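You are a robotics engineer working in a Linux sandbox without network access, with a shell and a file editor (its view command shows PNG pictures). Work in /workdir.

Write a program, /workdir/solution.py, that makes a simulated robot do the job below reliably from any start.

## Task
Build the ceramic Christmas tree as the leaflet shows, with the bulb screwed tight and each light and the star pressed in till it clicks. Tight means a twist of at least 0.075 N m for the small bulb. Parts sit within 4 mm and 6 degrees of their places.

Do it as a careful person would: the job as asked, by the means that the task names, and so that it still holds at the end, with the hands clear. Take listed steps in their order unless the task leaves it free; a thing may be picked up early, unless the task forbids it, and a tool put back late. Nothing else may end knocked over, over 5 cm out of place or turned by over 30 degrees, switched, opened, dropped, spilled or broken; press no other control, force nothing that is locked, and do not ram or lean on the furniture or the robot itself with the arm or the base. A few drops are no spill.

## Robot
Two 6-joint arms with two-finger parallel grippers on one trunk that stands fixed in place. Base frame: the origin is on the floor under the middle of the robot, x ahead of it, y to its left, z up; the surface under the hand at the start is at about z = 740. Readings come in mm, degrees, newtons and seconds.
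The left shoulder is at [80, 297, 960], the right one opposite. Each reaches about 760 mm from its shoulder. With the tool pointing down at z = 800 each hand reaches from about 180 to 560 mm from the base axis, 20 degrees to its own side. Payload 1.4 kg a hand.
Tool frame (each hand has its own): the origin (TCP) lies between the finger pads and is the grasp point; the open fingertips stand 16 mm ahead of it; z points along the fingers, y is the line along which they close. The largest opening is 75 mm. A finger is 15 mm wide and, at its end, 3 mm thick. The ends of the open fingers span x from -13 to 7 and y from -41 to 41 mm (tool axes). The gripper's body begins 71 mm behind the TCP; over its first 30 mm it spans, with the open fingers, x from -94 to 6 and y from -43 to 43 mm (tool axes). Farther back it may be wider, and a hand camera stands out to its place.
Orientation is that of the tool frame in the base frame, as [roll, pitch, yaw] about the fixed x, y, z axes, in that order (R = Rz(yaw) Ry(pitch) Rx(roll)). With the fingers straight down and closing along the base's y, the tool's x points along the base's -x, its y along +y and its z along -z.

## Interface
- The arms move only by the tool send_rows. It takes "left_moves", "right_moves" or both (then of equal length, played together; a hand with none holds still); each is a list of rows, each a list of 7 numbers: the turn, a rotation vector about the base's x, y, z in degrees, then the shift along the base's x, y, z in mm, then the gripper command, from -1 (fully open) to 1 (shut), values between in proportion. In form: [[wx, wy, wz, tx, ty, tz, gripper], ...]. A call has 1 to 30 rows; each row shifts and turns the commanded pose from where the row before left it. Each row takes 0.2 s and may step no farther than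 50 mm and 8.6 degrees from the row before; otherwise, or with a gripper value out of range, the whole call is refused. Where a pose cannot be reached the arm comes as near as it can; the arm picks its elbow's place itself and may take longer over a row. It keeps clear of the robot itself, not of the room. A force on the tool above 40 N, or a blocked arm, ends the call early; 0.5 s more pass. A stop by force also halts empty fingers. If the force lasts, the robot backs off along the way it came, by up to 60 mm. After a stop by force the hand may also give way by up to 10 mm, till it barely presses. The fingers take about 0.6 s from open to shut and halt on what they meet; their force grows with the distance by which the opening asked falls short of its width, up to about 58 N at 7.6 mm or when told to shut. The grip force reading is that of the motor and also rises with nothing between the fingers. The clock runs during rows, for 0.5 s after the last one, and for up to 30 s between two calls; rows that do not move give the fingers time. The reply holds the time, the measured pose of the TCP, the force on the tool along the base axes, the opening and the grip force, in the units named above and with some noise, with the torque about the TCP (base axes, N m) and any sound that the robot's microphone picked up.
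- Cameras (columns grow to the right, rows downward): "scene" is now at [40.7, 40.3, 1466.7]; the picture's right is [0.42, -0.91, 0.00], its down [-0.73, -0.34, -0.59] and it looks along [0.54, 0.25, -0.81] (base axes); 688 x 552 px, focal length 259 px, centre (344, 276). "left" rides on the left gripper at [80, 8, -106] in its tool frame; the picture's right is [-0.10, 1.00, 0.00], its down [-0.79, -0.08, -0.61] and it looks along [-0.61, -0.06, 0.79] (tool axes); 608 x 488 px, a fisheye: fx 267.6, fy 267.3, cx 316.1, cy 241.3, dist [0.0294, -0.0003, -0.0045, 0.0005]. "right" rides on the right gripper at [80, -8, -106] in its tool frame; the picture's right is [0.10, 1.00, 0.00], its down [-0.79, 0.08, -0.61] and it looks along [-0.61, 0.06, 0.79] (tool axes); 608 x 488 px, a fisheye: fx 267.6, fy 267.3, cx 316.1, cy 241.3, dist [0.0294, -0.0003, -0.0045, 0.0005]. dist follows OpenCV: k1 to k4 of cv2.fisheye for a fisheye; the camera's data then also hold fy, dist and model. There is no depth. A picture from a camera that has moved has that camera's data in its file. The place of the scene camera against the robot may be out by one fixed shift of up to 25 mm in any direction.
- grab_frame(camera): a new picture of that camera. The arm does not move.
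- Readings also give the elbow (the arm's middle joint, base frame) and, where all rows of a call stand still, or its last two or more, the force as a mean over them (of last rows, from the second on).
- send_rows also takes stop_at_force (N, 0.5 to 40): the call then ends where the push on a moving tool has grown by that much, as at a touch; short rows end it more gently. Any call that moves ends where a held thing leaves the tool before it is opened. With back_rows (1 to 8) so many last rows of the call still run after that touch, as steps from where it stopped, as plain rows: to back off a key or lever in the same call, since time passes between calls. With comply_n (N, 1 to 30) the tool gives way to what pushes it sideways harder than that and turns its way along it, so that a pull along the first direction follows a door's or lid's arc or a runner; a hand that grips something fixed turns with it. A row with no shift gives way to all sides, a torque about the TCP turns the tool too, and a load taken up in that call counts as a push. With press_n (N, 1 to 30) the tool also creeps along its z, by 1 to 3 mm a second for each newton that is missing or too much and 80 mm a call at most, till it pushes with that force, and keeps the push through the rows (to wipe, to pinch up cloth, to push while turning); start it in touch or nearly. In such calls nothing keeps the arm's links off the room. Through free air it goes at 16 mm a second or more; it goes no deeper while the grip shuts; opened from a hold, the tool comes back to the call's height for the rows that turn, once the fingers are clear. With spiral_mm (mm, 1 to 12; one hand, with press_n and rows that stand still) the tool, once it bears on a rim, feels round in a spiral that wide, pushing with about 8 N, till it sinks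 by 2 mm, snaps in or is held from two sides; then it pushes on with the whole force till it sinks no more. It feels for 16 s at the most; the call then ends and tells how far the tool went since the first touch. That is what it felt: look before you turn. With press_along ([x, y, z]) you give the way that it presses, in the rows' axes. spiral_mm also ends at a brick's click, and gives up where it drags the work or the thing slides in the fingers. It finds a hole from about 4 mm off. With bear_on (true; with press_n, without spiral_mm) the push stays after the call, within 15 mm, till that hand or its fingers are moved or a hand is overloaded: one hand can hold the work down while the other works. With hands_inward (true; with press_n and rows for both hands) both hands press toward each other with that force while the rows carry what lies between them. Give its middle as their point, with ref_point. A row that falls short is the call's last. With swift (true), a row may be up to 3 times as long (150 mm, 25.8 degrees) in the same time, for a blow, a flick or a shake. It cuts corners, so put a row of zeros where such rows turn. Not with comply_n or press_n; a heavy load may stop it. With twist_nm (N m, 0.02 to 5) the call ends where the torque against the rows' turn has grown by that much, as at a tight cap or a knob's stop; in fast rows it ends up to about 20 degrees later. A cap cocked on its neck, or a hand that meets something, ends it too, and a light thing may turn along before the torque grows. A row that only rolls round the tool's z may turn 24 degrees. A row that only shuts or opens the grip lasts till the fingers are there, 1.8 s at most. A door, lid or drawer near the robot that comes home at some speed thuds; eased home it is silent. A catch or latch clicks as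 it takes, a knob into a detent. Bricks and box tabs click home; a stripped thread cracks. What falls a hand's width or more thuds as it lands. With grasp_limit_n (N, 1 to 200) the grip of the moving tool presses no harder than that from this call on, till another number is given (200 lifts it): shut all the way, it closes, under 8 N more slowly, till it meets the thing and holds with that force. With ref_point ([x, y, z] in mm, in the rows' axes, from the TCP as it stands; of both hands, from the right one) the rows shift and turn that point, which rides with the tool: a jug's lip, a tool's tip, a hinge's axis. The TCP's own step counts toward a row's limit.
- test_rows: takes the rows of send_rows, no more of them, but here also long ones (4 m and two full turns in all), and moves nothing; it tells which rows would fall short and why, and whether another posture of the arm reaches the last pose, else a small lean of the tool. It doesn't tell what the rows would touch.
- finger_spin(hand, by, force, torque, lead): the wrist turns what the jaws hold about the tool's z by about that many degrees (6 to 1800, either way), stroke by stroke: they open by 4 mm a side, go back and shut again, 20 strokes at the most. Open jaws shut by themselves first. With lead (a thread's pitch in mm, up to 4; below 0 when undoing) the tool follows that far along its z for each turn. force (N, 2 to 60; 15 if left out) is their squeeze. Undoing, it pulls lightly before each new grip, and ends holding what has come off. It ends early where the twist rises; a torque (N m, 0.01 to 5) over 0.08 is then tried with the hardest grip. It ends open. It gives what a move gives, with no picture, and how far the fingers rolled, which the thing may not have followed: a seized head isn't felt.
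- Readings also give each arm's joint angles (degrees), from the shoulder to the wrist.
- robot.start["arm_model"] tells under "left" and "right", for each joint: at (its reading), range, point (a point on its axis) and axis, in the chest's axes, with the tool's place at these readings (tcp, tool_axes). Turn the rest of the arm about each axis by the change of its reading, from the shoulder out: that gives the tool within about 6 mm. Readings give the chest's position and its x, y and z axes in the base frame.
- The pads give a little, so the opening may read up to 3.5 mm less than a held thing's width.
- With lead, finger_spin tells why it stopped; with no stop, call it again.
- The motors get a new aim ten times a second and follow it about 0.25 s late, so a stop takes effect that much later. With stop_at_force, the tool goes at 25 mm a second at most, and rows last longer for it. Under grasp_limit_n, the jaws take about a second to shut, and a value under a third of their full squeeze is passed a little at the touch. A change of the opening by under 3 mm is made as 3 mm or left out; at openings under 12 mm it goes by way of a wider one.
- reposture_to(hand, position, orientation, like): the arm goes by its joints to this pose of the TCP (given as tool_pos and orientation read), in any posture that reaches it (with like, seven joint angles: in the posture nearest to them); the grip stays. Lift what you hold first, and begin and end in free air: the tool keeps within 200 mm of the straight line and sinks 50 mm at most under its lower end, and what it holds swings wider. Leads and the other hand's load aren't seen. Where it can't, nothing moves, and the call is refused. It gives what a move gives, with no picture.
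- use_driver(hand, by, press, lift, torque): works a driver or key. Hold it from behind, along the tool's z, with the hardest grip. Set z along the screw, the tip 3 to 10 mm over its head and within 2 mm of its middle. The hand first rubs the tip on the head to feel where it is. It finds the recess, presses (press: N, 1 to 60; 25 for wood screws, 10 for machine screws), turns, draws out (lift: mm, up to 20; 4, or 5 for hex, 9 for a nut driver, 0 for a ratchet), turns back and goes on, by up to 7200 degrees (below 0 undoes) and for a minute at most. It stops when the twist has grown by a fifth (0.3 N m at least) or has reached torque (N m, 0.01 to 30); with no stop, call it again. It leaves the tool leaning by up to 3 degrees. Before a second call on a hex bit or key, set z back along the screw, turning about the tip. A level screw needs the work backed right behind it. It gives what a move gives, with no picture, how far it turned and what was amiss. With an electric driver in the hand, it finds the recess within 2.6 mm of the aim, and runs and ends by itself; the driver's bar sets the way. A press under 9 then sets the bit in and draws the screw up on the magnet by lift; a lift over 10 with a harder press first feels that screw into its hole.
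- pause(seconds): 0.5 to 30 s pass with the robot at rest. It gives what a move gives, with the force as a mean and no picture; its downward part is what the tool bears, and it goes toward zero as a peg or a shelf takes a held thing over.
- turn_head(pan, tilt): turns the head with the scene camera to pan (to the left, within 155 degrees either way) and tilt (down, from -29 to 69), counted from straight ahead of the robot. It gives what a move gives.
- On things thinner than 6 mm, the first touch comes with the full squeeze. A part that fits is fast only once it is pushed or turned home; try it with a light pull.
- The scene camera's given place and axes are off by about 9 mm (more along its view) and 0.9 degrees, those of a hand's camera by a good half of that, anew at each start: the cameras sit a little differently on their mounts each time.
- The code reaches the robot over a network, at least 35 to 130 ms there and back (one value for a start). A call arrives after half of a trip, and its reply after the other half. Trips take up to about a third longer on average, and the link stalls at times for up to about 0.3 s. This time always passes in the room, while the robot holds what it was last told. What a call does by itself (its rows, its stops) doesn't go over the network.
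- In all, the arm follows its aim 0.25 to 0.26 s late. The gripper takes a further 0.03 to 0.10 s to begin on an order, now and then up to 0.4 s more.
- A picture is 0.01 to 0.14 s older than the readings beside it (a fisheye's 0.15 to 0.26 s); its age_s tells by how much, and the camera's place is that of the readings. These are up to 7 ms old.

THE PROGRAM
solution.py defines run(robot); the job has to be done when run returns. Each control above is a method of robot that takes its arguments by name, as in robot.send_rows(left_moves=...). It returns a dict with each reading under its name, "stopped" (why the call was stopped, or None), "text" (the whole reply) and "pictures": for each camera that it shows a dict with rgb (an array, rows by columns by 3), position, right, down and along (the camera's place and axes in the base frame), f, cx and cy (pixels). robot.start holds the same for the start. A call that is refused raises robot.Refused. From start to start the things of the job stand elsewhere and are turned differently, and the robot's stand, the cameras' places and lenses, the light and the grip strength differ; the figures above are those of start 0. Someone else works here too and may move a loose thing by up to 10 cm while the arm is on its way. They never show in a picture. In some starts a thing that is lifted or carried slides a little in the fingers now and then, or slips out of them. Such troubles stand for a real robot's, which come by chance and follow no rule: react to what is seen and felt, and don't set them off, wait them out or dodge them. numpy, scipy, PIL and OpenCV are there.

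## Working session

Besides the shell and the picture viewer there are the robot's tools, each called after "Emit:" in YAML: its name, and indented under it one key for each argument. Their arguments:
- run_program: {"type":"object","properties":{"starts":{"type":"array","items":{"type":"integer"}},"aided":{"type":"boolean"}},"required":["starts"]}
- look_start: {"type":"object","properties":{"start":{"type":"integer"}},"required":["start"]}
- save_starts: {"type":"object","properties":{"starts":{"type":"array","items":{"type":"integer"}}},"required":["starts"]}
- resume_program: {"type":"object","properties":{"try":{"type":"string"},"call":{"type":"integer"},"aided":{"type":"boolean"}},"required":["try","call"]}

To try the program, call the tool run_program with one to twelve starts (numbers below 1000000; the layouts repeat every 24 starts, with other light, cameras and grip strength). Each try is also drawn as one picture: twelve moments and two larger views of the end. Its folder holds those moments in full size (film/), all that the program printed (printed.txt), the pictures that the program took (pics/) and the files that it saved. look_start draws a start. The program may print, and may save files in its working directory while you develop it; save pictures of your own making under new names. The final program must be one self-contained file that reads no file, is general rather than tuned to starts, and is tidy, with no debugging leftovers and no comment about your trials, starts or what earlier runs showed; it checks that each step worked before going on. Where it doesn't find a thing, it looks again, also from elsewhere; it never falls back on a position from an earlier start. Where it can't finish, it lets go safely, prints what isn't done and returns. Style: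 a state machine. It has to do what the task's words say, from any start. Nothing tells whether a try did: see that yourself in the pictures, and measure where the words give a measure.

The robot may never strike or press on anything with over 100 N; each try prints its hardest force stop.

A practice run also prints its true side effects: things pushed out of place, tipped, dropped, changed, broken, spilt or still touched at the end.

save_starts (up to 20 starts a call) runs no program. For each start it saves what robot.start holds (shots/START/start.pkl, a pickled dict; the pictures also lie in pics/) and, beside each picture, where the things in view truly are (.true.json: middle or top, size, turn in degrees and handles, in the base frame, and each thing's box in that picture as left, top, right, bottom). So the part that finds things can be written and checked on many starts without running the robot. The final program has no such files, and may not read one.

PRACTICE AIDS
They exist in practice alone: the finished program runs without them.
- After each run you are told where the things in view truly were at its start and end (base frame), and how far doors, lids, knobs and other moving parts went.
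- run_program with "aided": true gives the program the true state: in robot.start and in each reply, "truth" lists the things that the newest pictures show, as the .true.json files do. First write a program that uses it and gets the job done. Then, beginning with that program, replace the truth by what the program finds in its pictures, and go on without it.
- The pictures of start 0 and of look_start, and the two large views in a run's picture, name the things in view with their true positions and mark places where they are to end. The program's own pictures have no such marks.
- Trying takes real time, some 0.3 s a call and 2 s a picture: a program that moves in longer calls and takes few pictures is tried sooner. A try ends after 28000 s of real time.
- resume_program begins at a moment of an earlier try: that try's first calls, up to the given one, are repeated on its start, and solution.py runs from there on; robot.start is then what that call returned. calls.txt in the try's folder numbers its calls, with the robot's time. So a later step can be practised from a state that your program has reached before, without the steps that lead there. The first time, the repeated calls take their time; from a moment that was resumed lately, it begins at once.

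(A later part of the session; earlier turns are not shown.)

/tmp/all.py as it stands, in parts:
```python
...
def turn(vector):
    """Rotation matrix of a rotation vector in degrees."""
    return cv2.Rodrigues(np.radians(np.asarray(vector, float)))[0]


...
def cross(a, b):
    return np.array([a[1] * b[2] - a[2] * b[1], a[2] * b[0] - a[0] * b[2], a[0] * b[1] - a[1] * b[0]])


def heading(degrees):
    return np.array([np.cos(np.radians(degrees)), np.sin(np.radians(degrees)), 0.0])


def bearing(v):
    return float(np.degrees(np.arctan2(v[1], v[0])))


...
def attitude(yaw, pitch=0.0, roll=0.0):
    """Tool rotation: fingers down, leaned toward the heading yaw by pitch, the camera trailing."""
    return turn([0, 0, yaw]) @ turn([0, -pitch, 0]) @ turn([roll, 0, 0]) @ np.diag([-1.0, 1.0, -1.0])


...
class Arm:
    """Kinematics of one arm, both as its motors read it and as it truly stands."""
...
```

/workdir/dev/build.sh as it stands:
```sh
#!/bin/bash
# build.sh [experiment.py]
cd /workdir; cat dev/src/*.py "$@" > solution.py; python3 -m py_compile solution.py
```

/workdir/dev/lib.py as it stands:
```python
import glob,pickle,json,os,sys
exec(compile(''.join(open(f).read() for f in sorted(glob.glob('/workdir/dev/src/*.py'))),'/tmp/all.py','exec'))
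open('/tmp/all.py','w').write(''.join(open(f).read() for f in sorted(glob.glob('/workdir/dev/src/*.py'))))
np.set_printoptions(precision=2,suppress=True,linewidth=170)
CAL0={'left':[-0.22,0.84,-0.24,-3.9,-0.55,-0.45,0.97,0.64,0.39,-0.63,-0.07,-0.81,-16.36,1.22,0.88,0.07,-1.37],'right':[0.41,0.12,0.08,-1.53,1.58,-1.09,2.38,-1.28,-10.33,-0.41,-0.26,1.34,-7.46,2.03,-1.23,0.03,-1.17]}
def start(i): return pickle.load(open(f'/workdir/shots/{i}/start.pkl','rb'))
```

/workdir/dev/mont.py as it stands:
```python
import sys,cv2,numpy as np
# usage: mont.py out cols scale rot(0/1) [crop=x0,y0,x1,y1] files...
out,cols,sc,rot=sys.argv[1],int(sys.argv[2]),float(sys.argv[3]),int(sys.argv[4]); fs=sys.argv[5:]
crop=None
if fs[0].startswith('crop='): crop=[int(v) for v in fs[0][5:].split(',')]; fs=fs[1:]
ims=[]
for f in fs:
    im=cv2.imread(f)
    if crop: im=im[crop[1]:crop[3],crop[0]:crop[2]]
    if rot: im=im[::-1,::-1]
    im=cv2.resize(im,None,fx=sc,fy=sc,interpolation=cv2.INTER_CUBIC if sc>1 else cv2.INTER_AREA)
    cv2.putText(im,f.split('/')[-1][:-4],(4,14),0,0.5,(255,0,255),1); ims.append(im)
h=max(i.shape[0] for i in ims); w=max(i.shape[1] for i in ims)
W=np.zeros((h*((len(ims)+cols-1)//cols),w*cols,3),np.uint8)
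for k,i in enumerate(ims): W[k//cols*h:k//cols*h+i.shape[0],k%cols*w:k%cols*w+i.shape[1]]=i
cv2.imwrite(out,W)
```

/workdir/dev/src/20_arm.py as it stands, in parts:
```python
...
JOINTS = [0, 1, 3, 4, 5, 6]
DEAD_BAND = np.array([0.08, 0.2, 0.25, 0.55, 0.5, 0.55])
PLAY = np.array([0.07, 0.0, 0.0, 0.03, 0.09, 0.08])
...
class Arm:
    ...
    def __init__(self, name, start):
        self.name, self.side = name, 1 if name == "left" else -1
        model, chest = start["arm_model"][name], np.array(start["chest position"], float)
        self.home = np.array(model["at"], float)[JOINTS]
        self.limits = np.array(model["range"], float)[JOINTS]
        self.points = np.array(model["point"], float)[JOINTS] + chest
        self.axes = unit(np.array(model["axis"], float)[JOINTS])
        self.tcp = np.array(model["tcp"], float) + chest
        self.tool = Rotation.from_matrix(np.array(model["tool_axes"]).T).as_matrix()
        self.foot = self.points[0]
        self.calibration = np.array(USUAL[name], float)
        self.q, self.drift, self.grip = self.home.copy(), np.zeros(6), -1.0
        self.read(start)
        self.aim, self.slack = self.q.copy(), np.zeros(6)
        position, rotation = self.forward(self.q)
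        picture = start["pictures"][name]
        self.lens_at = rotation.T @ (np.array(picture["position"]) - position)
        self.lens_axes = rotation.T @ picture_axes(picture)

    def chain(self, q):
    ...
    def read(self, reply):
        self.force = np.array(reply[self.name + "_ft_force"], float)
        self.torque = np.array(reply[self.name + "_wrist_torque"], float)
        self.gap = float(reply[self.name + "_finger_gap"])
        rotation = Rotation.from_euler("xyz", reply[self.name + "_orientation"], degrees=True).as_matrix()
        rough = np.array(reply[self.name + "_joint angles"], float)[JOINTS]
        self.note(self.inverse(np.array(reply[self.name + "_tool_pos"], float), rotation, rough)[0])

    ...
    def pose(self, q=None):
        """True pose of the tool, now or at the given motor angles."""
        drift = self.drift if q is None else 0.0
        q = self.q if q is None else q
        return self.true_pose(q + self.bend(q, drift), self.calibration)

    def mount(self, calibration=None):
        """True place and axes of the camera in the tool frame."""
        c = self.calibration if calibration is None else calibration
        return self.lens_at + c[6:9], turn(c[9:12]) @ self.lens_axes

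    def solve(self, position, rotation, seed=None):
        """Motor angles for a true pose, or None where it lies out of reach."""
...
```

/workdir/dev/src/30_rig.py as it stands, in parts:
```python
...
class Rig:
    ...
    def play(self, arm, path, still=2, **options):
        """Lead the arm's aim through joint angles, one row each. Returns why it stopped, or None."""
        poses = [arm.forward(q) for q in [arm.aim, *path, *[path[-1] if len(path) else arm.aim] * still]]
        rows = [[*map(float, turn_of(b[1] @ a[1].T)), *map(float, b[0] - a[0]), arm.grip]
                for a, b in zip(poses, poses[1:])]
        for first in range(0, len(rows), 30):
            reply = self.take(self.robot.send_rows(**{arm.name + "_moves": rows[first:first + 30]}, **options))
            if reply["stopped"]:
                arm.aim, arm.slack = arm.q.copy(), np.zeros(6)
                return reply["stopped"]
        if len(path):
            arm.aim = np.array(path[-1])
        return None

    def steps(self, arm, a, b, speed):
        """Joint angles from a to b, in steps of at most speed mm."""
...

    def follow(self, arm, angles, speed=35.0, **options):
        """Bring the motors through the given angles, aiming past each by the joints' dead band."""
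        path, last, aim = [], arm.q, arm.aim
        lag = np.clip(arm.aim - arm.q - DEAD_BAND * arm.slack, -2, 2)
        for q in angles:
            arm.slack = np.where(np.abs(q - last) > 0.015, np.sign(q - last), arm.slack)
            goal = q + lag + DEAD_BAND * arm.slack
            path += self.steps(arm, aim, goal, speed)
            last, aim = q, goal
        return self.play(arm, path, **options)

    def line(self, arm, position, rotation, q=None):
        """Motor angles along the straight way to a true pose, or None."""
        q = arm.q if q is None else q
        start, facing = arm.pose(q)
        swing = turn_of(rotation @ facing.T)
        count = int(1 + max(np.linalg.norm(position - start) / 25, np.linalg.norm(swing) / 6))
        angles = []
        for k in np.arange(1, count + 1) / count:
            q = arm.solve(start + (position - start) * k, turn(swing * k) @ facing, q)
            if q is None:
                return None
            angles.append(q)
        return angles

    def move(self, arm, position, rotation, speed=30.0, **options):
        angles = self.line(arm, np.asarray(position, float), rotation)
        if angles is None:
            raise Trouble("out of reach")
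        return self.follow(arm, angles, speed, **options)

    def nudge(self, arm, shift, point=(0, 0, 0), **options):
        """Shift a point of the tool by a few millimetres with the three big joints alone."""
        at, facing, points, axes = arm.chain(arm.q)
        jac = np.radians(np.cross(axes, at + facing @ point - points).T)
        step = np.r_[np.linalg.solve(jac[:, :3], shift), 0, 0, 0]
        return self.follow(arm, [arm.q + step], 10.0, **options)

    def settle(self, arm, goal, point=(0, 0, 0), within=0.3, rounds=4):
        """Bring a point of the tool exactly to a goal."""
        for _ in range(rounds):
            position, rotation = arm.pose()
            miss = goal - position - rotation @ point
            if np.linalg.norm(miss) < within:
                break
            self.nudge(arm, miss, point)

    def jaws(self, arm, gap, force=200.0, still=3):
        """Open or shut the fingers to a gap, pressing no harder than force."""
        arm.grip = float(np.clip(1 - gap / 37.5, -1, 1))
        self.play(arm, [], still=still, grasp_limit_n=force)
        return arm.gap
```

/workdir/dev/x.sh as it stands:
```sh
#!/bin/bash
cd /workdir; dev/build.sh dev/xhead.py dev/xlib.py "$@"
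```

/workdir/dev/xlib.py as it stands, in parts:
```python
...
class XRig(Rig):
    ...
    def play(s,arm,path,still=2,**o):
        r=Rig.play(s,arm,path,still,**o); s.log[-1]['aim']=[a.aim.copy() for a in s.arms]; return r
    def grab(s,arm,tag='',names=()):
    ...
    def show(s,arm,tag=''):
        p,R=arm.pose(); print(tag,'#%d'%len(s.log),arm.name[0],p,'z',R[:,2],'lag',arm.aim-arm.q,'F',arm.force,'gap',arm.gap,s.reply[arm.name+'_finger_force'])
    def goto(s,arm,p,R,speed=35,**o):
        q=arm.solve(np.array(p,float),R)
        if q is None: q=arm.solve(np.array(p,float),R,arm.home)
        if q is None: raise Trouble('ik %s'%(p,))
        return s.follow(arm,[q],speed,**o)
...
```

Emit:
run_program:
  starts: [0]
  aided: true

```text
start 0: the program ran to its end; ended at 183 s after 155 calls; force stops 0; side effects: none; picture: runs/010_start0/film.png
truly, at the start (base frame, mm): tree base middle [464.0, 243.0, 763.0], turned -87.0 degrees; large tree tier middle [435.0, 441.0, 776.0], turned -180.0 degrees; middle tree tier middle [317.0, 671.0, 773.0], turned 151.0 degrees; small tree tier middle [595.0, 642.0, 781.0], turned -55.0 degrees; small bulb middle [274.0, -16.0, 751.0], turned -138.0 degrees; red peg light middle [292.0, -171.0, 746.0], turned -46.0 degrees; red peg light middle [588.0, -11.0, 746.0], turned -21.0 degrees; red peg light middle [282.0, 133.0, 746.0], turned -61.0 degrees; red peg light middle [391.0, 132.0, 746.0], turned -155.0 degrees; red peg light middle [507.0, -215.0, 746.0], turned 58.0 degrees; yellow peg light middle [264.0, 220.0, 746.0], turned -22.0 degrees; yellow peg light middle [577.0, 218.0, 746.0], turned -156.0 degrees; yellow peg light middle [478.0, 112.0, 746.0], turned 149.0 degrees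; yellow peg light middle [368.0, -179.0, 746.0], turned 52.0 degrees; yellow peg light middle [543.0, 124.0, 746.0], turned -164.0 degrees; blue peg light middle [340.0, 228.0, 746.0], turned -150.0 degrees
truly, at the end (base frame, mm): tree base middle [464.0, 243.0, 763.0], turned -87.0 degrees; large tree tier middle [435.0, 441.0, 776.0], turned -180.0 degrees; middle tree tier middle [317.0, 671.0, 773.0], turned 151.0 degrees; small tree tier middle [595.0, 642.0, 781.0], turned -55.0 degrees; small bulb middle [274.0, -16.0, 751.0], turned -138.0 degrees; red peg light middle [292.0, -171.0, 746.0], turned -46.0 degrees; red peg light middle [588.0, -11.0, 746.0], turned -21.0 degrees; red peg light middle [282.0, 133.0, 746.0], turned -61.0 degrees; red peg light middle [391.0, 132.0, 746.0], turned -155.0 degrees; red peg light middle [507.0, -215.0, 746.0], turned 58.0 degrees; yellow peg light middle [264.0, 220.0, 746.0], turned -22.0 degrees; yellow peg light middle [577.0, 218.0, 746.0], turned -156.0 degrees; yellow peg light middle [478.0, 112.0, 746.0], turned 149.0 degrees; yellow peg light middle [368.0, -179.0, 746.0], turned 52.0 degrees; yellow peg light middle [543.0, 124.0, 746.0], turned -164.0 degrees; blue peg light middle [340.0, 228.0, 746.0], turned -150.0 degrees
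tiny alt
[[ 0.1  0.1  0.1  0.1  0.1  0.1  0.1  0.1  0.4  0.4  0.4  0.4  0.4  0.4  0.4  0.4]
 [-0.1  0.   0.   0.   0.   0.   0.   0.   0.1  0.1  0.1  0.1  0.1  0.1  0.1  0.1]
 [-0.3 -0.4 -0.4 -0.4 -0.5 -0.5 -0.5 -0.5 -0.9 -0.9 -0.9 -0.9 -1.  -1.  -1.  -1. ]]
y .01
[[ 0.1  0.1  0.1  0.1  0.1  0.1  0.1  0.1  0.1  0.1]
 [ 0.   0.   0.   0.   0.   0.1  0.1  0.1  0.1  0.1]
 [ 0.  -0.1 -0.1 -0.1 -0.1 -0.1 -0.1 -0.2 -0.2 -0.2]]
x .3
[[ 0.   0.   0.2  0.4  0.5  0.7  1.   1.1  1.6  2.3  2.5  2.6  3.4  3.5  4.   4.1  4.2  5.1  5.2  6.1]
 [ 0.   0.   0.1  0.3  0.4  0.5  0.6  0.8  0.9  0.6  0.9  0.9  0.2  0.1  0.4  0.4  0.3  0.4  0.4  0.4]
 [ 0.   0.   0.   0.   0.2  0.2  0.3  0.3  0.4  0.8 -0.2  0.   0.1  0.2  0.2  0.2  0.3  0.4  0.4  0.3]]
x -.3
[[ 0.1  0.2  0.   0.  -1.1 -1.2 -1.3 -1.9 -1.7 -2.5 -2.6 -2.6 -2.6 -3.8 -3.8 -3.9 -5.1 -5.2 -5.2 -6.2]
 [ 0.   0.4  0.3  0.4  0.7  0.7  0.7  0.5  0.1  0.4  0.4  0.4  0.4  0.3  0.3  0.3  0.9  0.9  0.9  0.6]
 [ 0.   0.1  0.1  0.1 -1.  -1.  -1.  -1.  -1.2 -1.5 -1.5 -1.5 -1.5 -1.7 -1.8 -1.8 -1.9 -1.9 -1.9 -2. ]]
y .3
[[-0.1  0.3  0.3  0.3  0.3  0.3 -0.1 -0.2 -0.2 -0.2  0.2  0.1  0.1  0.1 -0.4 -0.5 -0.5 -0.1  0.  -0.4]
 [ 0.   1.3  1.3  1.3  1.4  1.4  2.   2.1  2.1  2.1  3.2  3.3  3.3  3.5  4.8  4.9  4.9  5.9  5.9  6.6]
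 [ 0.   0.5  0.5  0.6  0.6  0.6  0.4  0.4  0.4  0.4  0.3  0.3  0.3  0.3  0.   0.   0.   0.2  0.3  0. ]]
z -.3
[[-0.1 -0.1 -0.1  0.2  0.2  0.4 -0.1  0.4  0.4  0.4  0.3  1.   1.   0.9  0.9  0.8  0.3  0.4  0.2  0.6]
 [ 0.   0.   0.1 -0.1  0.   0.  -0.4 -0.5 -0.5 -0.5 -0.5 -0.4 -0.4 -0.4 -0.4 -0.4 -0.3 -0.3 -0.7 -0.3]
 [ 0.   0.   0.  -0.5 -0.5 -0.4 -0.9 -1.1 -1.1 -1.2 -1.2 -1.4 -1.5 -1.5 -1.6 -1.7 -2.8 -2.9 -3.1 -3. ]]
z alt 5
[[ 2.6  0.   2.1 -0.1  2.7 -0.1  2.1  0.   2.3  0.5  1.7  0.4  2.2  0.5  1.9 -0.5]
 [-0.6  0.1 -0.4  0.3 -0.3  0.2 -0.9  0.4 -0.7  0.4  0.2  0.2 -0.3  0.2 -0.3  0.5]
 [ 2.6 -0.3  2.6 -0.4  2.4  0.3  2.6 -0.2  2.4  0.5  1.7  0.1  2.3  0.1  2.  -0.6]]
z alt 5 slow
[[ 2.6  0.7  2.4  0.6  2.3  0.9  2.5  0.4  2.1  1.   2.8  1.   2.7  0.5  2.6  0. ]
 [-0.4 -0.2 -0.9  0.3 -1.  -0.4 -0.6  0.2 -0.6 -0.5 -0.3  0.1 -0.3 -0.2 -1.1  0.2]
 [ 2.2  0.6  2.7  0.3  2.4  0.2  2.8 -0.2  1.9  0.7  2.5  0.5  2.4  0.4  2.5  0. ]]
z alt 5 sf
[[ 2.7  1.   2.2  1.   3.2  0.2  2.1  1.   2.1  0.8  2.8  0.8  2.6  0.8  2.9  0.4]
 [-0.4 -0.3 -1.1 -0.2 -1.1 -0.3 -0.7  0.3 -0.6 -0.1 -0.1 -0.1 -0.8  0.  -0.9 -0.4]
 [ 2.9  0.9  2.6  0.6  2.9  0.2  2.4  0.6  2.8  0.4  2.7  0.6  2.7  0.5  2.7  0.4]]
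```

```bash
cd /workdir && python3 - <<'E'
p='/workdir/dev/src/30_rig.py'; s=open(p).read()
a=s.index("    def follow("); b=s.index("    def line(")
s=s[:a]+'''    def follow(self, arm, angles, speed=35.0, **options):
        """Bring the motors through the given angles, aiming past each by the joints' dead band."""
        path, last, aim = [], arm.q, arm.aim
        for q in angles:
            goal = q + DEAD_BAND * np.clip((q - last) / DEAD_BAND, -1, 1)
            path += self.steps(arm, aim, goal, speed)
            last, aim = q, goal
        return self.play(arm, path, **options)

'''+s[b:]
a=s.index("    def nudge("); b=s.index("    def settle(")
s=s[:a]+'''    def nudge(self, arm, shift, point=(0, 0, 0), **options):
        """Shift a point of the tool by a few millimetres with the three big joints alone."""
        at, facing, points, axes = arm.chain(arm.q)
        jac = np.radians(np.cross(axes, at + facing @ point - points).T)
        step = np.r_[np.linalg.solve(jac[:, :3], shift), 0, 0, 0]
        return self.play(arm, self.steps(arm, arm.aim, arm.aim + step, 10.0), **options)

'''+s[b:]
s=s.replace("arm.aim, arm.slack = arm.q.copy(), np.zeros(6)","arm.aim = arm.q.copy()")
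s=s.replace("within=0.3, rounds=4","within=0.6, rounds=6").replace("self.nudge(arm, miss, point)","self.nudge(arm, 0.8 * miss, point, still=1)")
open(p,'w').write(s)
p='/workdir/dev/src/20_arm.py'; s=open(p).read()
s=s.replace("        self.aim, self.slack = self.q.copy(), np.zeros(6)\n","        self.aim = self.q.copy()\n").replace("DEAD_BAND = np.array([0.08, 0.2, 0.25, 0.55, 0.5, 0.55])","DEAD_BAND = np.array([0.05, 0.2, 0.1, 0.4, 0.45, 0.45])")
open(p,'w').write(s)
E
cat >> dev/xlib.py <<'E'
def find(x,name,near=None,cam='scene'):
    x.grab(cam); c=[t for t in x.truth if name in t['name']]
    if near is not None: c.sort(key=lambda t:np.linalg.norm(np.array(t['centre'])[:2]-np.array(near)[:2]))
    if not c: print('  not seen',name); return None
    print('  FOUND',c[0]['name'],c[0]['centre'],c[0]['yaw'],c[0]['tilt'],c[0]['foot_top_z']); return c[0]
def view(x,arm,target,dist,yaw,ang,beta=20,roll=0,tag='',names=()):
    R=attitude(yaw,ang-37.7+beta,roll); d=turn([0,0,yaw])@np.array([np.sin(np.radians(ang)),0,-np.cos(np.radians(ang))])
    x.goto(arm,np.array(target)-d*dist-R@arm.mount()[0],R,still=3); x.grab(arm,tag,names)
def radial(arm,p): return bearing(np.array(p[:2])-arm.foot[:2])
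def lower(x,arm,depth,limit,step=1.5,point=np.zeros(3),show=True):
    p0,R0=arm.pose(); p0=p0+R0@point; f0=arm.force[2]
    for k in range(1,int(depth/step)+8):
        p,R=arm.pose(); p=p+R@point
        if p0[2]-p[2]>depth: break
        x.nudge(arm,np.r_[0.7*(p0-p)[:2],-step],point,still=1)
        p,R=arm.pose()
        if show: print('   low',p+R@point,'F',arm.force)
        if arm.force[2]-f0>limit: break
E
cat > dev/ex/e4.py <<'E'
def experiment(x,L,R):
    B=np.array([464,243,0.]); seat=775
    x.goto(L,[330,480,930],attitude(30,10))
    for name,h,gap,pitch,off in (('large',72,75,10,0),('middle',66,60,10,6.4),('small',82,40,35,0)):
        for k in range(2):
            t=find(x,name,cam='scene' if k==0 else 'left') or t
            c=np.array(t['centre'],float)-off*heading(t['yaw']); c[2]=740+h
            A=attitude(radial(L,c),pitch); x.jaws(L,gap)
            x.goto(L,c+[0,0,70]-A@[0,0,10],A)
        g=np.array([0,0,10.]); G=c-[0,0,5]
        x.move(L,G-A@g,A,15); x.settle(L,G,g); x.show(L,'at '+name); x.grab(L)
        x.jaws(L,0); x.show(L,'gripped')
        x.move(L,G-A@g+[0,0,20],A,10); x.show(L,'lifted'); find(x,name,cam='left')
        top=seat+h+30
        x.move(L,np.r_[G[:2],top+20]-A@g,A,20); x.show(L,'high'); t=find(x,name,cam='left')
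        p,Rm=L.pose(); ax=np.array(t['centre'],float)-off*heading(t['yaw']); ax[2]=t['foot_top_z'][0]; foot=Rm.T@(ax-p); print('foot in hand',foot)
        A2=attitude(radial(L,B),pitch)
        x.move(L,B+[0,0,seat+45]-A2@foot,A2,25); x.move(L,B+[0,0,seat+18]-A2@foot,A2,10); x.settle(L,B+[0,0,seat+18],foot); x.show(L,'over'); find(x,name,cam='left')
        lower(x,L,45,10,2,foot); x.show(L,'down'); find(x,name,cam='left')
        x.jaws(L,gap); t=find(x,name,cam='left'); seat=t['foot_top_z'][1]-14
        p,Rm=L.pose(); x.move(L,p+[0,0,50],Rm); find(x,'base')
        x.goto(L,[330,480,980],attitude(30,10))
    view(x,L,[464,243,860],260,-10,60)
E
dev/x.sh dev/ex/e4.py
```

```text
(no output)
```

Emit:
run_program:
  starts: [0]
  aided: true

```text
start 0: the program crashed; ended at 99 s after 88 calls; force stops 0; side effects: none; picture: runs/011_start0/film.png
truly, at the start (base frame, mm): tree base middle [464.0, 243.0, 763.0], turned -87.0 degrees; large tree tier middle [435.0, 441.0, 776.0], turned -180.0 degrees; middle tree tier middle [317.0, 671.0, 773.0], turned 151.0 degrees; small tree tier middle [595.0, 642.0, 781.0], turned -55.0 degrees; small bulb middle [274.0, -16.0, 751.0], turned -138.0 degrees; red peg light middle [292.0, -171.0, 746.0], turned -46.0 degrees; red peg light middle [588.0, -11.0, 746.0], turned -21.0 degrees; red peg light middle [282.0, 133.0, 746.0], turned -61.0 degrees; red peg light middle [391.0, 132.0, 746.0], turned -155.0 degrees; red peg light middle [507.0, -215.0, 746.0], turned 58.0 degrees; yellow peg light middle [264.0, 220.0, 746.0], turned -22.0 degrees; yellow peg light middle [577.0, 218.0, 746.0], turned -156.0 degrees; yellow peg light middle [478.0, 112.0, 746.0], turned 149.0 degrees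; yellow peg light middle [368.0, -179.0, 746.0], turned 52.0 degrees; yellow peg light middle [543.0, 124.0, 746.0], turned -164.0 degrees; blue peg light middle [340.0, 228.0, 746.0], turned -150.0 degrees
truly, at the end (base frame, mm): tree base middle [464.0, 243.0, 763.0], turned -87.0 degrees; large tree tier middle [465.0, 243.0, 811.0], turned 152.0 degrees; middle tree tier middle [466.0, 248.0, 866.0], turned 89.0 degrees; small tree tier middle [595.0, 642.0, 781.0], turned -55.0 degrees; small bulb middle [274.0, -16.0, 751.0], turned -138.0 degrees; red peg light middle [292.0, -171.0, 746.0], turned -46.0 degrees; red peg light middle [588.0, -11.0, 746.0], turned -21.0 degrees; red peg light middle [658.0, -122.0, 746.0], turned -170.0 degrees; red peg light middle [282.0, 133.0, 746.0], turned -61.0 degrees; red peg light middle [391.0, 132.0, 746.0], turned -155.0 degrees; red peg light middle [507.0, -215.0, 746.0], turned 58.0 degrees; yellow peg light middle [264.0, 220.0, 746.0], turned -22.0 degrees; yellow peg light middle [577.0, 218.0, 746.0], turned -156.0 degrees; yellow peg light middle [478.0, 112.0, 746.0], turned 149.0 degrees; yellow peg light middle [368.0, -179.0, 746.0], turned 52.0 degrees; yellow peg light middle [543.0, 124.0, 746.0], turned -164.0 degrees
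ag [-0.11 -0.05  0.01 -0.46 -0.26 -0.16] F [-0.3 -0.9 -1.4] gap 59.8 0.0
gripped #59 l [320.81 666.21 809.99] z [ 0.1   0.14 -0.99] lag [-0.12  0.07 -0.16 -0.32 -0.26 -0.16] F [-0.8  0.1  1. ] gap 33.1 57.6
lifted #60 l [320.86 665.47 828.18] z [ 0.09  0.14 -0.99] lag [-0.11 -0.67  0.11  0.06 -0.42 -0.17] F [ 0.6  0.4 -3.3] gap 33.1 58.4
  FOUND middle tree tier [317.0, 669.0, 790.0] 151.0 1 [757.0, 824.0]
high #62 l [320.94 665.92 958.74] z [ 0.09  0.14 -0.99] lag [-0.11 -0.15  0.5  -0.25 -0.33 -0.09] F [-1.8 -3.  -3.6] gap 33.1 57.5
  FOUND middle tree tier [317.0, 670.0, 922.0] 151.0 0 [889.0, 955.0]
foot in hand [ 9.94 -1.08 69.05]
over #67 l [462.29 244.25 920.3 ] z [ 0.17 -0.02 -0.99] lag [ 0.01  0.04  0.11 -0.55 -0.14  0.17] F [-1.5  0.6 -1.7] gap 33.1 57.6
  FOUND middle tree tier [465.0, 248.0, 883.0] 88.0 0 [850.0, 916.0]
   low [464.1  242.24 848.8 ] F [ 0.3  1.3 -1.8]
   low [464.86 242.51 846.88] F [-2.1  0.3 -3.3]
   low [466.21 242.65 844.06] F [-1.6  0.5 -3.2]
   low [464.38 242.86 842.56] F [ 0.4 -0.4 -1.1]
   low [463.76 242.75 840.19] F [-3.   1.3 -2.4]
   low [463.28 242.95 838.23] F [-2.7  0.2 -1.9]
   low [463.75 243.2  836.06] F [-2.2  0.8 -2.7]
   low [465.55 243.41 834.14] F [-3.4 -0.1 -1. ]
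   low [463.67 243.17 832.81] F [ 1.1 -0.9  5.1]
   low [463.76 243.12 832.51] F [-3.6 -0.8  3.7]
   low [463.45 243.65 832.28] F [-1.9  1.   7.1]
   low [462.83 243.37 831.82] F [-3.3  0.6 10.2]
down #80 l [464.13 244.24 901.57] z [ 0.12 -0.02 -0.99] lag [-0.02  0.81  0.33 -1.29 -0.04  0.17] F [-3.3  0.6 10.2] gap 33.1 57.5
  FOUND middle tree tier [467.0, 248.0, 866.0] 89.0 0 [833.0, 899.0]
  FOUND middle tree tier [466.0, 248.0, 866.0] 89.0 0 [833.0, 899.0]
  FOUND tree base [464.0, 243.0, 763.0] -87.0 0 [740.0, 787.0]
  FOUND small tree tier [595.0, 642.0, 781.0] -55.0 0 [740.0, 822.0]
Traceback (most recent call last):
  File "solution.py", line 345, in run
    try: experiment(x,x.left,x.right)
         ~~~~~~~~~~^^^^^^^^^^^^^^^^^^
  File "solution.py", line 374, in experiment
    x.goto(L,c+[0,0,70]-A@[0,0,10],A)
    ~~~~~~^^^^^^^^^^^^^^^^^^^^^^^^^^^
  File "solution.py", line 340, in goto
    if q is None: raise Trouble('ik %s'%(p,))
                  ^^^^^^^^^^^^^^^^^^^^^^^^^^^
<run_path>.Trouble: ik [590.17 638.91 900.19]
```

```bash
cd /workdir && head -48 runs/011_start0/printed.txt | cut -c1-170; ls runs/011_start0/pics/*left.png; python3 dev/mont.py /tmp/m.png 4 0.7 0 $(ls runs/011_start0/pics/*left.png | tail -n +2)
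```

```text
  FOUND large tree tier [435.0, 441.0, 776.0] -180.0 0 [740.0, 812.0]
  FOUND large tree tier [435.0, 441.0, 776.0] -180.0 0 [740.0, 812.0]
at large #8 l [433.36 440.23 817.2 ] z [ 0.16  0.06 -0.98] lag [-0.1   0.25  0.1  -0.41  0.07 -0.04] F [ 1.7  0.5 -0.2] gap 74.9 0.0
gripped #10 l [432.86 440.94 817.19] z [ 0.16  0.06 -0.98] lag [-0.02  0.3   0.02 -0.38 -0.12  0.04] F [ 0.9 -0.7  4.4] gap 49.0 57.7
lifted #11 l [431.14 439.99 833.45] z [ 0.15  0.06 -0.99] lag [ 0.01 -0.48 -0.46  0.48 -0.22  0.13] F [-0.1  0.3 -5. ] gap 49.0 57.6
  FOUND large tree tier [432.0, 439.0, 791.0] -180.0 1 [753.0, 828.0]
high #13 l [432.5  439.82 904.99] z [ 0.16  0.06 -0.99] lag [-0.09 -0.45 -0.14  0.23 -0.13  0.09] F [ 1.9  0.8 -4. ] gap 49.0 57.7
  FOUND large tree tier [434.0, 439.0, 862.0] -180.0 1 [825.0, 900.0]
foot in hand [12.21 -1.33 79.06]
over #22 l [461.28 244.97 873.1 ] z [ 0.17 -0.02 -0.98] lag [-0.11 -0.52 -0.1  -0.26  0.02 -0.17] F [ 2.9 -0.3 -4.8] gap 49.0 57.8
  FOUND large tree tier [463.0, 243.0, 830.0] 152.0 0 [793.0, 867.0]
   low [462.97 244.07 792.58] F [-0.5  0.2 -4.8]
   low [463.29 243.66 792.21] F [-0.4  0.3 -4.5]
   low [462.62 243.05 790.73] F [-1.5  0.4 -4.4]
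   low [464.54 243.2  788.39] F [-2.8  0.2 -5. ]
   low [463.98 243.75 786.92] F [-1.3  0.  -2.9]
   low [463.35 243.48 785.31] F [ 0.1 -0.9 -3. ]
   low [461.92 243.34 782.68] F [-1.4 -0.1 -3.8]
   low [462.28 243.63 779.71] F [-1.9  0.9 -4.1]
   low [461.82 244.08 777.95] F [-1.1  0.4 -4.4]
   low [462.65 243.63 775.5 ] F [-2.6  0.5 -4. ]
   low [464.88 243.24 774.18] F [-2.6 -0.5 -2.4]
   low [463.72 243.47 773.46] F [-0.5  0.2 -0.8]
   low [462.24 243.58 772.51] F [-1.9  0.6  1.9]
   low [462.23 243.16 772.07] F [-3.7  0.8  5. ]
   low [461.39 243.15 771.69] F [-3.   0.7  8. ]
down #38 l [464.   244.23 851.65] z [ 0.12 -0.02 -0.99] lag [-0.09  0.49  0.59 -1.44  0.14 -0.15] F [-3.   0.7  8. ] gap 48.7 57.7
  FOUND large tree tier [465.0, 242.0, 811.0] 152.0 0 [775.0, 847.0]
  FOUND large tree tier [465.0, 243.0, 811.0] 152.0 0 [775.0, 847.0]
  FOUND tree base [464.0, 243.0, 763.0] -87.0 0 [740.0, 787.0]
  FOUND middle tree tier [317.0, 671.0, 773.0] 151.0 0 [740.0, 806.0]
  FOUND middle tree tier [317.0, 671.0, 773.0] 151.0 0 [740.0, 806.0]
at middle #57 l [320.84 666.24 809.76] z [ 0.09  0.14 -0.99] lag [-0.11 -0.05  0.01 -0.46 -0.26 -0.16] F [-0.3 -0.9 -1.4] gap 59.8 0.0
gripped #59 l [320.81 666.21 809.99] z [ 0.1   0.14 -0.99] lag [-0.12  0.07 -0.16 -0.32 -0.26 -0.16] F [-0.8  0.1  1. ] gap 33.1 57.6
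lifted #60 l [320.86 665.47 828.18] z [ 0.09  0.14 -0.99] lag [-0.11 -0.67  0.11  0.06 -0.42 -0.17] F [ 0.6  0.4 -3.3] gap 33.1 58.4
  FOUND middle tree tier [317.0, 669.0, 790.0] 151.0 1 [757.0, 824.0]
high #62 l [320.94 665.92 958.74] z [ 0.09  0.14 -0.99] lag [-0.11 -0.15  0.5  -0.25 -0.33 -0.09] F [-1.8 -3.  -3.6] gap 33.1 57.5
  FOUND middle tree tier [317.0, 670.0, 922.0] 151.0 0 [889.0, 955.0]
foot in hand [ 9.94 -1.08 69.05]
over #67 l [462.29 244.25 920.3 ] z [ 0.17 -0.02 -0.99] lag [ 0.01  0.04  0.11 -0.55 -0.14  0.17] F [-1.5  0.6 -1.7] gap 33.1 57.6
  FOUND middle tree tier [465.0, 248.0, 883.0] 88.0 0 [850.0, 916.0]
   low [464.1  242.24 848.8 ] F [ 0.3  1.3 -1.8]
   low [464.86 242.51 846.88] F [-2.1  0.3 -3.3]
   low [466.21 242.65 844.06] F [-1.6  0.5 -3.2]
   low [464.38 242.86 842.56] F [ 0.4 -0.4 -1.1]
   low [463.76 242.75 840.19] F [-3.   1.3 -2.4]
   low [463.28 242.95 838.23] F [-2.7  0.2 -1.9]
   low [463.75 243.2  836.06] F [-2.2  0.8 -2.7]
runs/011_start0/pics/000_left.png
runs/011_start0/pics/005_left.png
runs/011_start0/pics/010_left.png
runs/011_start0/pics/014_left.png
runs/011_start0/pics/016_left.png
runs/011_start0/pics/027_left.png
runs/011_start0/pics/046_left.png
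runs/011_start0/pics/048_left.png
runs/011_start0/pics/056_left.png
runs/011_start0/pics/068_left.png
runs/011_start0/pics/072_left.png
runs/011_start0/pics/074_left.png
runs/011_start0/pics/080_left.png
runs/011_start0/pics/096_left.png
runs/011_start0/pics/098_left.png
```

View /tmp/m.png

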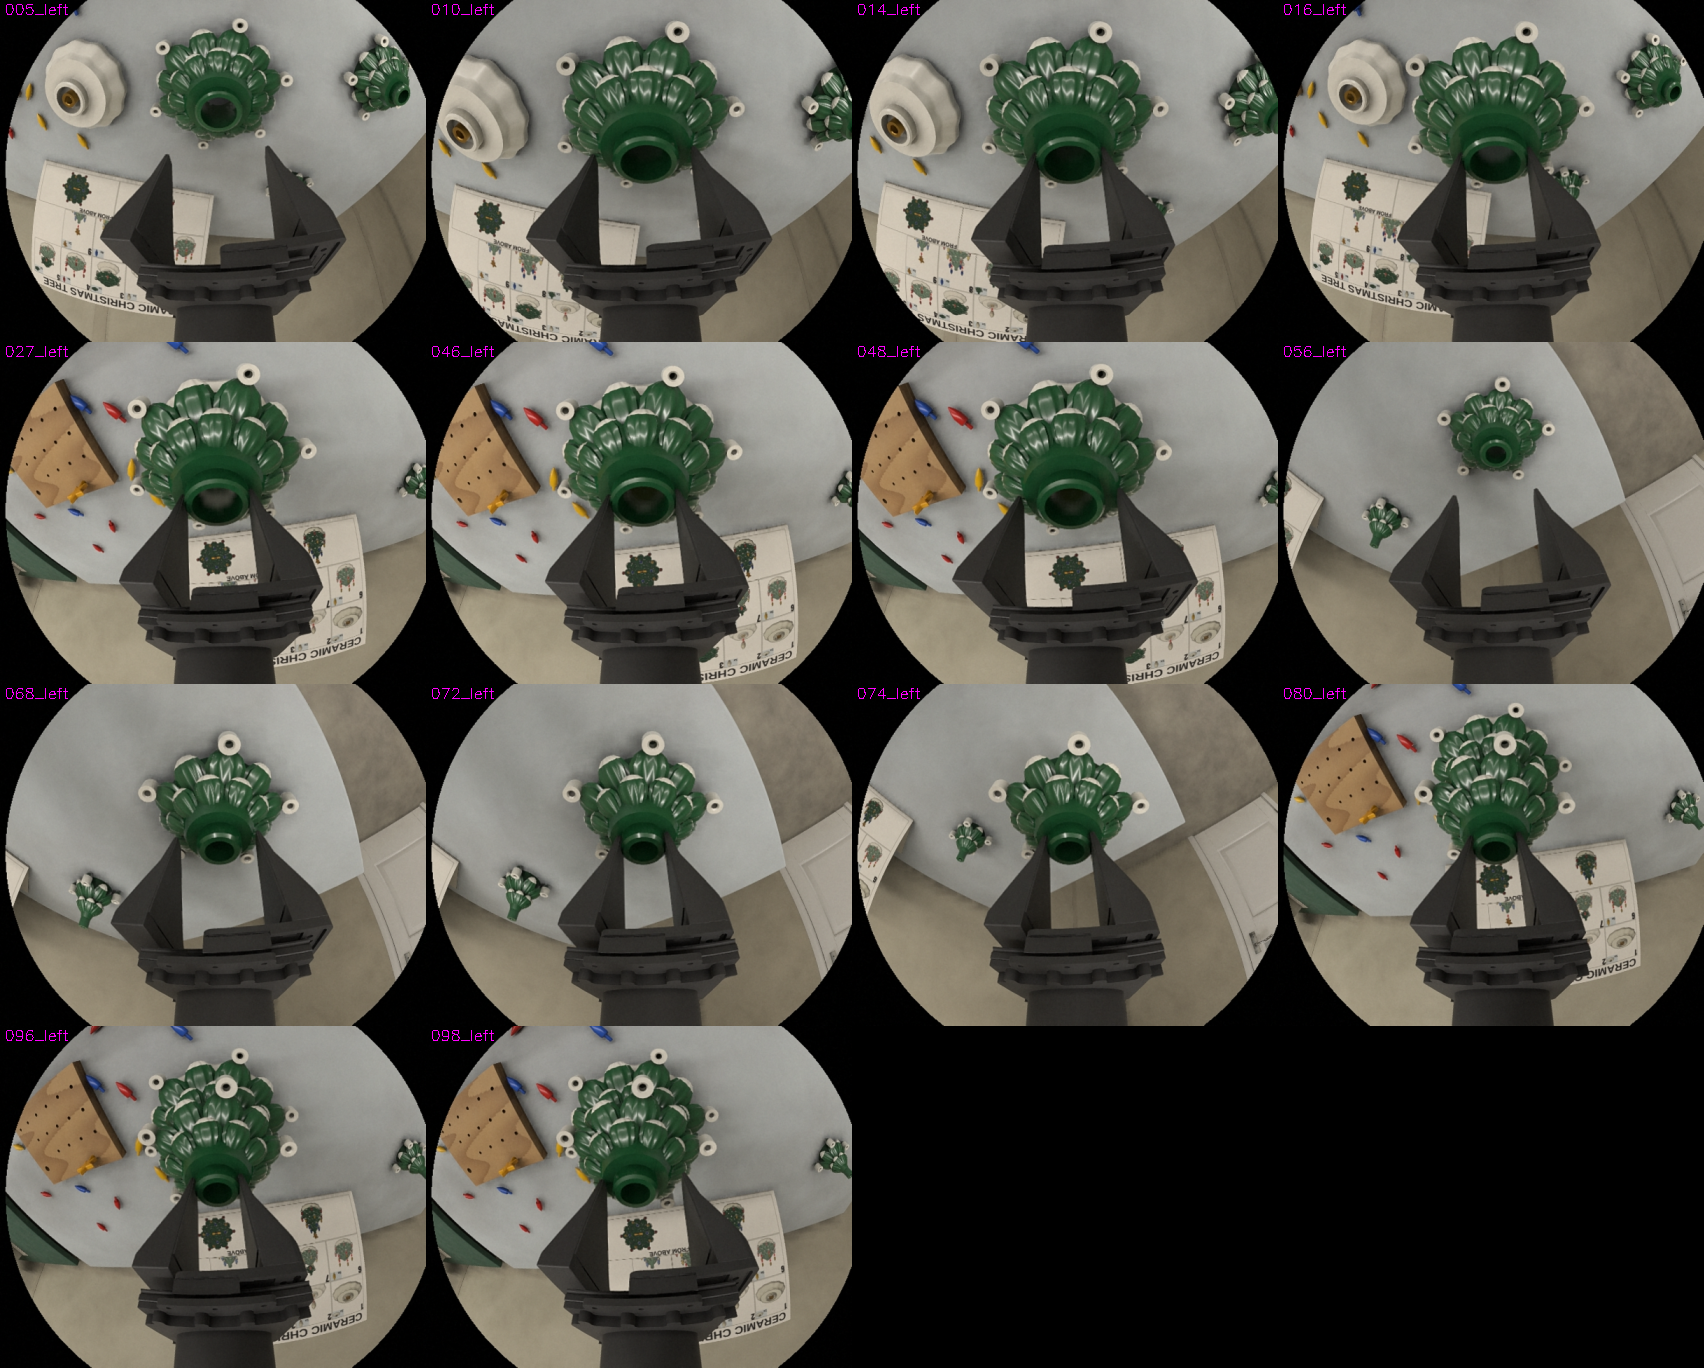

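```bash
cd /workdir
cat > /tmp/a.py <<'E'
import sys; sys.path.insert(0,'/workdir/dev')
from lib import *
L=Arm('left',start(0)); R=Arm('right',start(0))
PTS=np.array([[80,0,-106],[-94,43,-71],[-94,-43,-71],[6,43,-71],[6,-43,-71],[-44,0,-200]])
rng=np.random.default_rng(0); out=[]
H=np.array([330,-20,850.])
def margin(A,q): return min(np.min(q-A.limits[:,0]),np.min(A.limits[:,1]-q))
al=15
for k in range(2500):
    yaw,pit,rol=rng.uniform(-130,0),rng.uniform(20,90),rng.uniform(-100,100)
    RL=attitude(yaw,pit)@turn([0,0,rol]); d=RL@[np.sin(np.radians(al)),0,np.cos(np.radians(al))]
    qL=L.solve(H,RL,L.home)
    if qL is None: continue
    for sg in (1,-1):
        z=sg*RL[:,1]; RR=np.array([-d,np.cross(z,-d),z]).T
        qR=R.solve(H+d*26-z*11,RR,R.home)
        if qR is None: continue
        low=min((PTS@RL.T)[:,2].min(),(PTS@RR.T)[:,2].min())
        out.append((min(margin(L,qL),margin(R,qR)),low,yaw,pit,rol,sg,qL,qR,z))
out.sort(key=lambda t:-(t[0]+0.3*min(t[1],10)))
for o in out[:14]: print(np.array(o[:6]),o[6].round(),o[7].round(),o[8])
E
python3 /tmp/a.py; sed -n 48,56p runs/011_start0/calls.txt
```

```text
[ 38.22 -18.42 -40.5   47.22 -72.98   1.  ] [ 44.  16. 137. -17.  92.  76.] [ 18.  41. 104.  44.  43.  78.] [-0.3   0.64 -0.7 ]
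[ 29.79   2.4  -51.92  56.96 -86.02   1.  ] [ 38.  22. 144. -38.  79.  79.] [ 21.  36. 102.  50.  55.  88.] [-0.28  0.47 -0.84]
[ 35.22 -16.24 -31.79  50.44 -70.37   1.  ] [ 47.  16. 140. -22. 102.  81.] [19. 43. 97. 50. 45. 70.] [-0.33  0.6  -0.73]
[ 35.66 -17.96 -41.39  49.45 -70.23   1.  ] [ 43.  17. 138. -21.  91.  72.] [ 19.  37. 109.  36.  43.  82.] [-0.24  0.66 -0.72]
[ 31.98  -7.18 -40.31  54.6  -72.43   1.  ] [ 44.  18. 143. -32.  93.  75.] [ 20.  36. 107.  40.  49.  81.] [-0.23  0.59 -0.78]
[ 36.36 -25.05 -47.61  42.86 -78.49   1.  ] [ 41.  17. 132.  -9.  85.  74.] [ 18.  42. 104.  46.  40.  82.] [-0.34  0.66 -0.67]
[ 28.32   0.69 -51.    57.04  91.36  -1.  ] [ 56.  21. 146. -41.  94. -88.] [23. 45. 86. 60. 56. 57.] [-0.32  0.44 -0.84]
[ 29.76  -4.87 -23.92  58.98 -68.7    1.  ] [ 52.  19. 145. -36. 114.  85.] [21. 41. 95. 51. 51. 65.] [-0.29  0.53 -0.8 ]
[ 28.17  -0.94 -28.49  59.51 -73.15   1.  ] [ 50.  20. 147. -41. 108.  85.] [22. 41. 95. 53. 54. 68.] [-0.29  0.49 -0.82]
[ 35.77 -26.37 -12.42  58.12 -53.86   1.  ] [ 57.  18. 139. -22. 126.  82.] [19. 44. 97. 45. 41. 56.] [-0.29  0.67 -0.69]
[ 31.38 -12.88 -17.6   60.71 -60.85   1.  ] [ 55.  19. 144. -34. 122.  83.] [20. 41. 98. 46. 47. 60.] [-0.26  0.59 -0.76]
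[ 32.33 -16.6   -7.82  64.04 -54.97   1.  ] [ 60.  21. 140. -29. 135.  86.] [21. 43. 94. 48. 45. 51.] [-0.28  0.62 -0.74]
[ 36.06 -29.71 -30.93  51.79 -57.75   1.  ] [ 48.  16. 139. -22. 103.  69.] [ 18.  37. 113.  27.  39.  78.] [-0.17  0.73 -0.66]
[ 27.37  -1.65 -45.7   60.29 -69.71   1.  ] [ 42.  21. 146. -44.  86.  68.] [ 21.  27. 118.  27.  53.  91.] [-0.08  0.57 -0.81]
48 52.6 s grab_frame
49 53.8 s send_rows
50 55.0 s send_rows
51 57.6 s send_rows
52 58.7 s send_rows
53 59.7 s send_rows
54 60.7 s send_rows
55 61.7 s send_rows
56 62.7 s send_rows
```

```bash
cd /workdir && sed -n 36,50p runs/011_start0/calls.txt; ls runs/011_start0/pics | grep png | tr '\n' ' '
cat > dev/ex/e5.py <<'E'
def pick_peg(x,R,t,s=4.0,force=200):
    c=np.array(t['centre'],float); c[2]=745.85; a=heading(t['yaw'])
    A=attitude(t['yaw']+180,0); g=np.array([0,0,11.6]); G=c+(s-20)*a
    x.jaws(R,20); x.goto(R,G-A@g+[0,0,45],A); x.move(R,G-A@g+[0,0,8],A,15); x.settle(R,G+[0,0,6],g); x.grab(R)
    x.move(R,G-A@g,A,15); x.settle(R,G,g); x.show(R,'at peg'); x.grab(R)
    x.jaws(R,0,force); x.show(R,'gripped'); x.grab(R)
    x.move(R,G-A@g+[0,0,50],A,15); x.show(R,'lifted'); find(x,t['name'],c,'right')
def experiment(x,L,R):
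    t=find(x,'red',[292,-171]); pick_peg(x,R,t)
    H=np.array([330,-20,850.]); al=15
    RL=attitude(-45,50)@turn([0,0,-78]); dl=np.array([np.sin(np.radians(al)),0,np.cos(np.radians(al))]); d=RL@dl
    z=RL[:,1]; RR=np.array([-d,np.cross(z,-d),z]).T
    cr=np.array([16,0,11.6])
    x.goto(R,H-RR@cr,RR); x.show(R,'offer'); find(x,'red',H,'right')
    cl=np.array([1,0,9.])
    x.jaws(L,24)
    x.goto(L,H-RL@cl-d*70,RL); x.show(L,'near'); find(x,'red',H,'left')
    for b in (30,15,8,4,0):
        p,Rm=R.pose(); C=p+Rm@cr
        x.move(L,C-RL@cl-d*b,RL,15); x.settle(L,C-d*b,cl); x.show(L,'b %d'%b); x.grab(L); x.grab(R)
    x.jaws(L,0,30); x.show(L,'shut'); x.show(R,'shut'); find(x,'red',H,'left'); x.grab(R)
    x.jaws(R,20); find(x,'red',H,'left'); x.grab(R)
    p,Rm=R.pose(); x.move(R,p+d*15-Rm[:,2]*20,Rm); x.grab(R); x.grab(L)
    x.move(R,p+d*40-Rm[:,2]*40,Rm,still=3); x.grab(R); x.show(L,'end')
E
dev/x.sh dev/ex/e5.py
```

```text
36 40.1 s send_rows
37 41.1 s send_rows
38 42.1 s send_rows
39 42.2 s grab_frame
40 43.6 s send_rows
41 43.7 s grab_frame
42 45.3 s send_rows
43 45.4 s grab_frame
44 48.3 s send_rows
45 48.4 s grab_frame
46 50.0 s send_rows
47 52.5 s send_rows
48 52.6 s grab_frame
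49 53.8 s send_rows
50 55.0 s send_rows
000_left.png 000_right.png 000_scene.png 002_scene.png 005_left.png 010_left.png 014_left.png 016_left.png 027_left.png 046_left.png 048_left.png 051_scene.png 053_scene.png 056_left.png 068_left.png 072_left.png 074_left.png 080_left.png 096_left.png 098_left.png 100_scene.png 102_scene.png 
```

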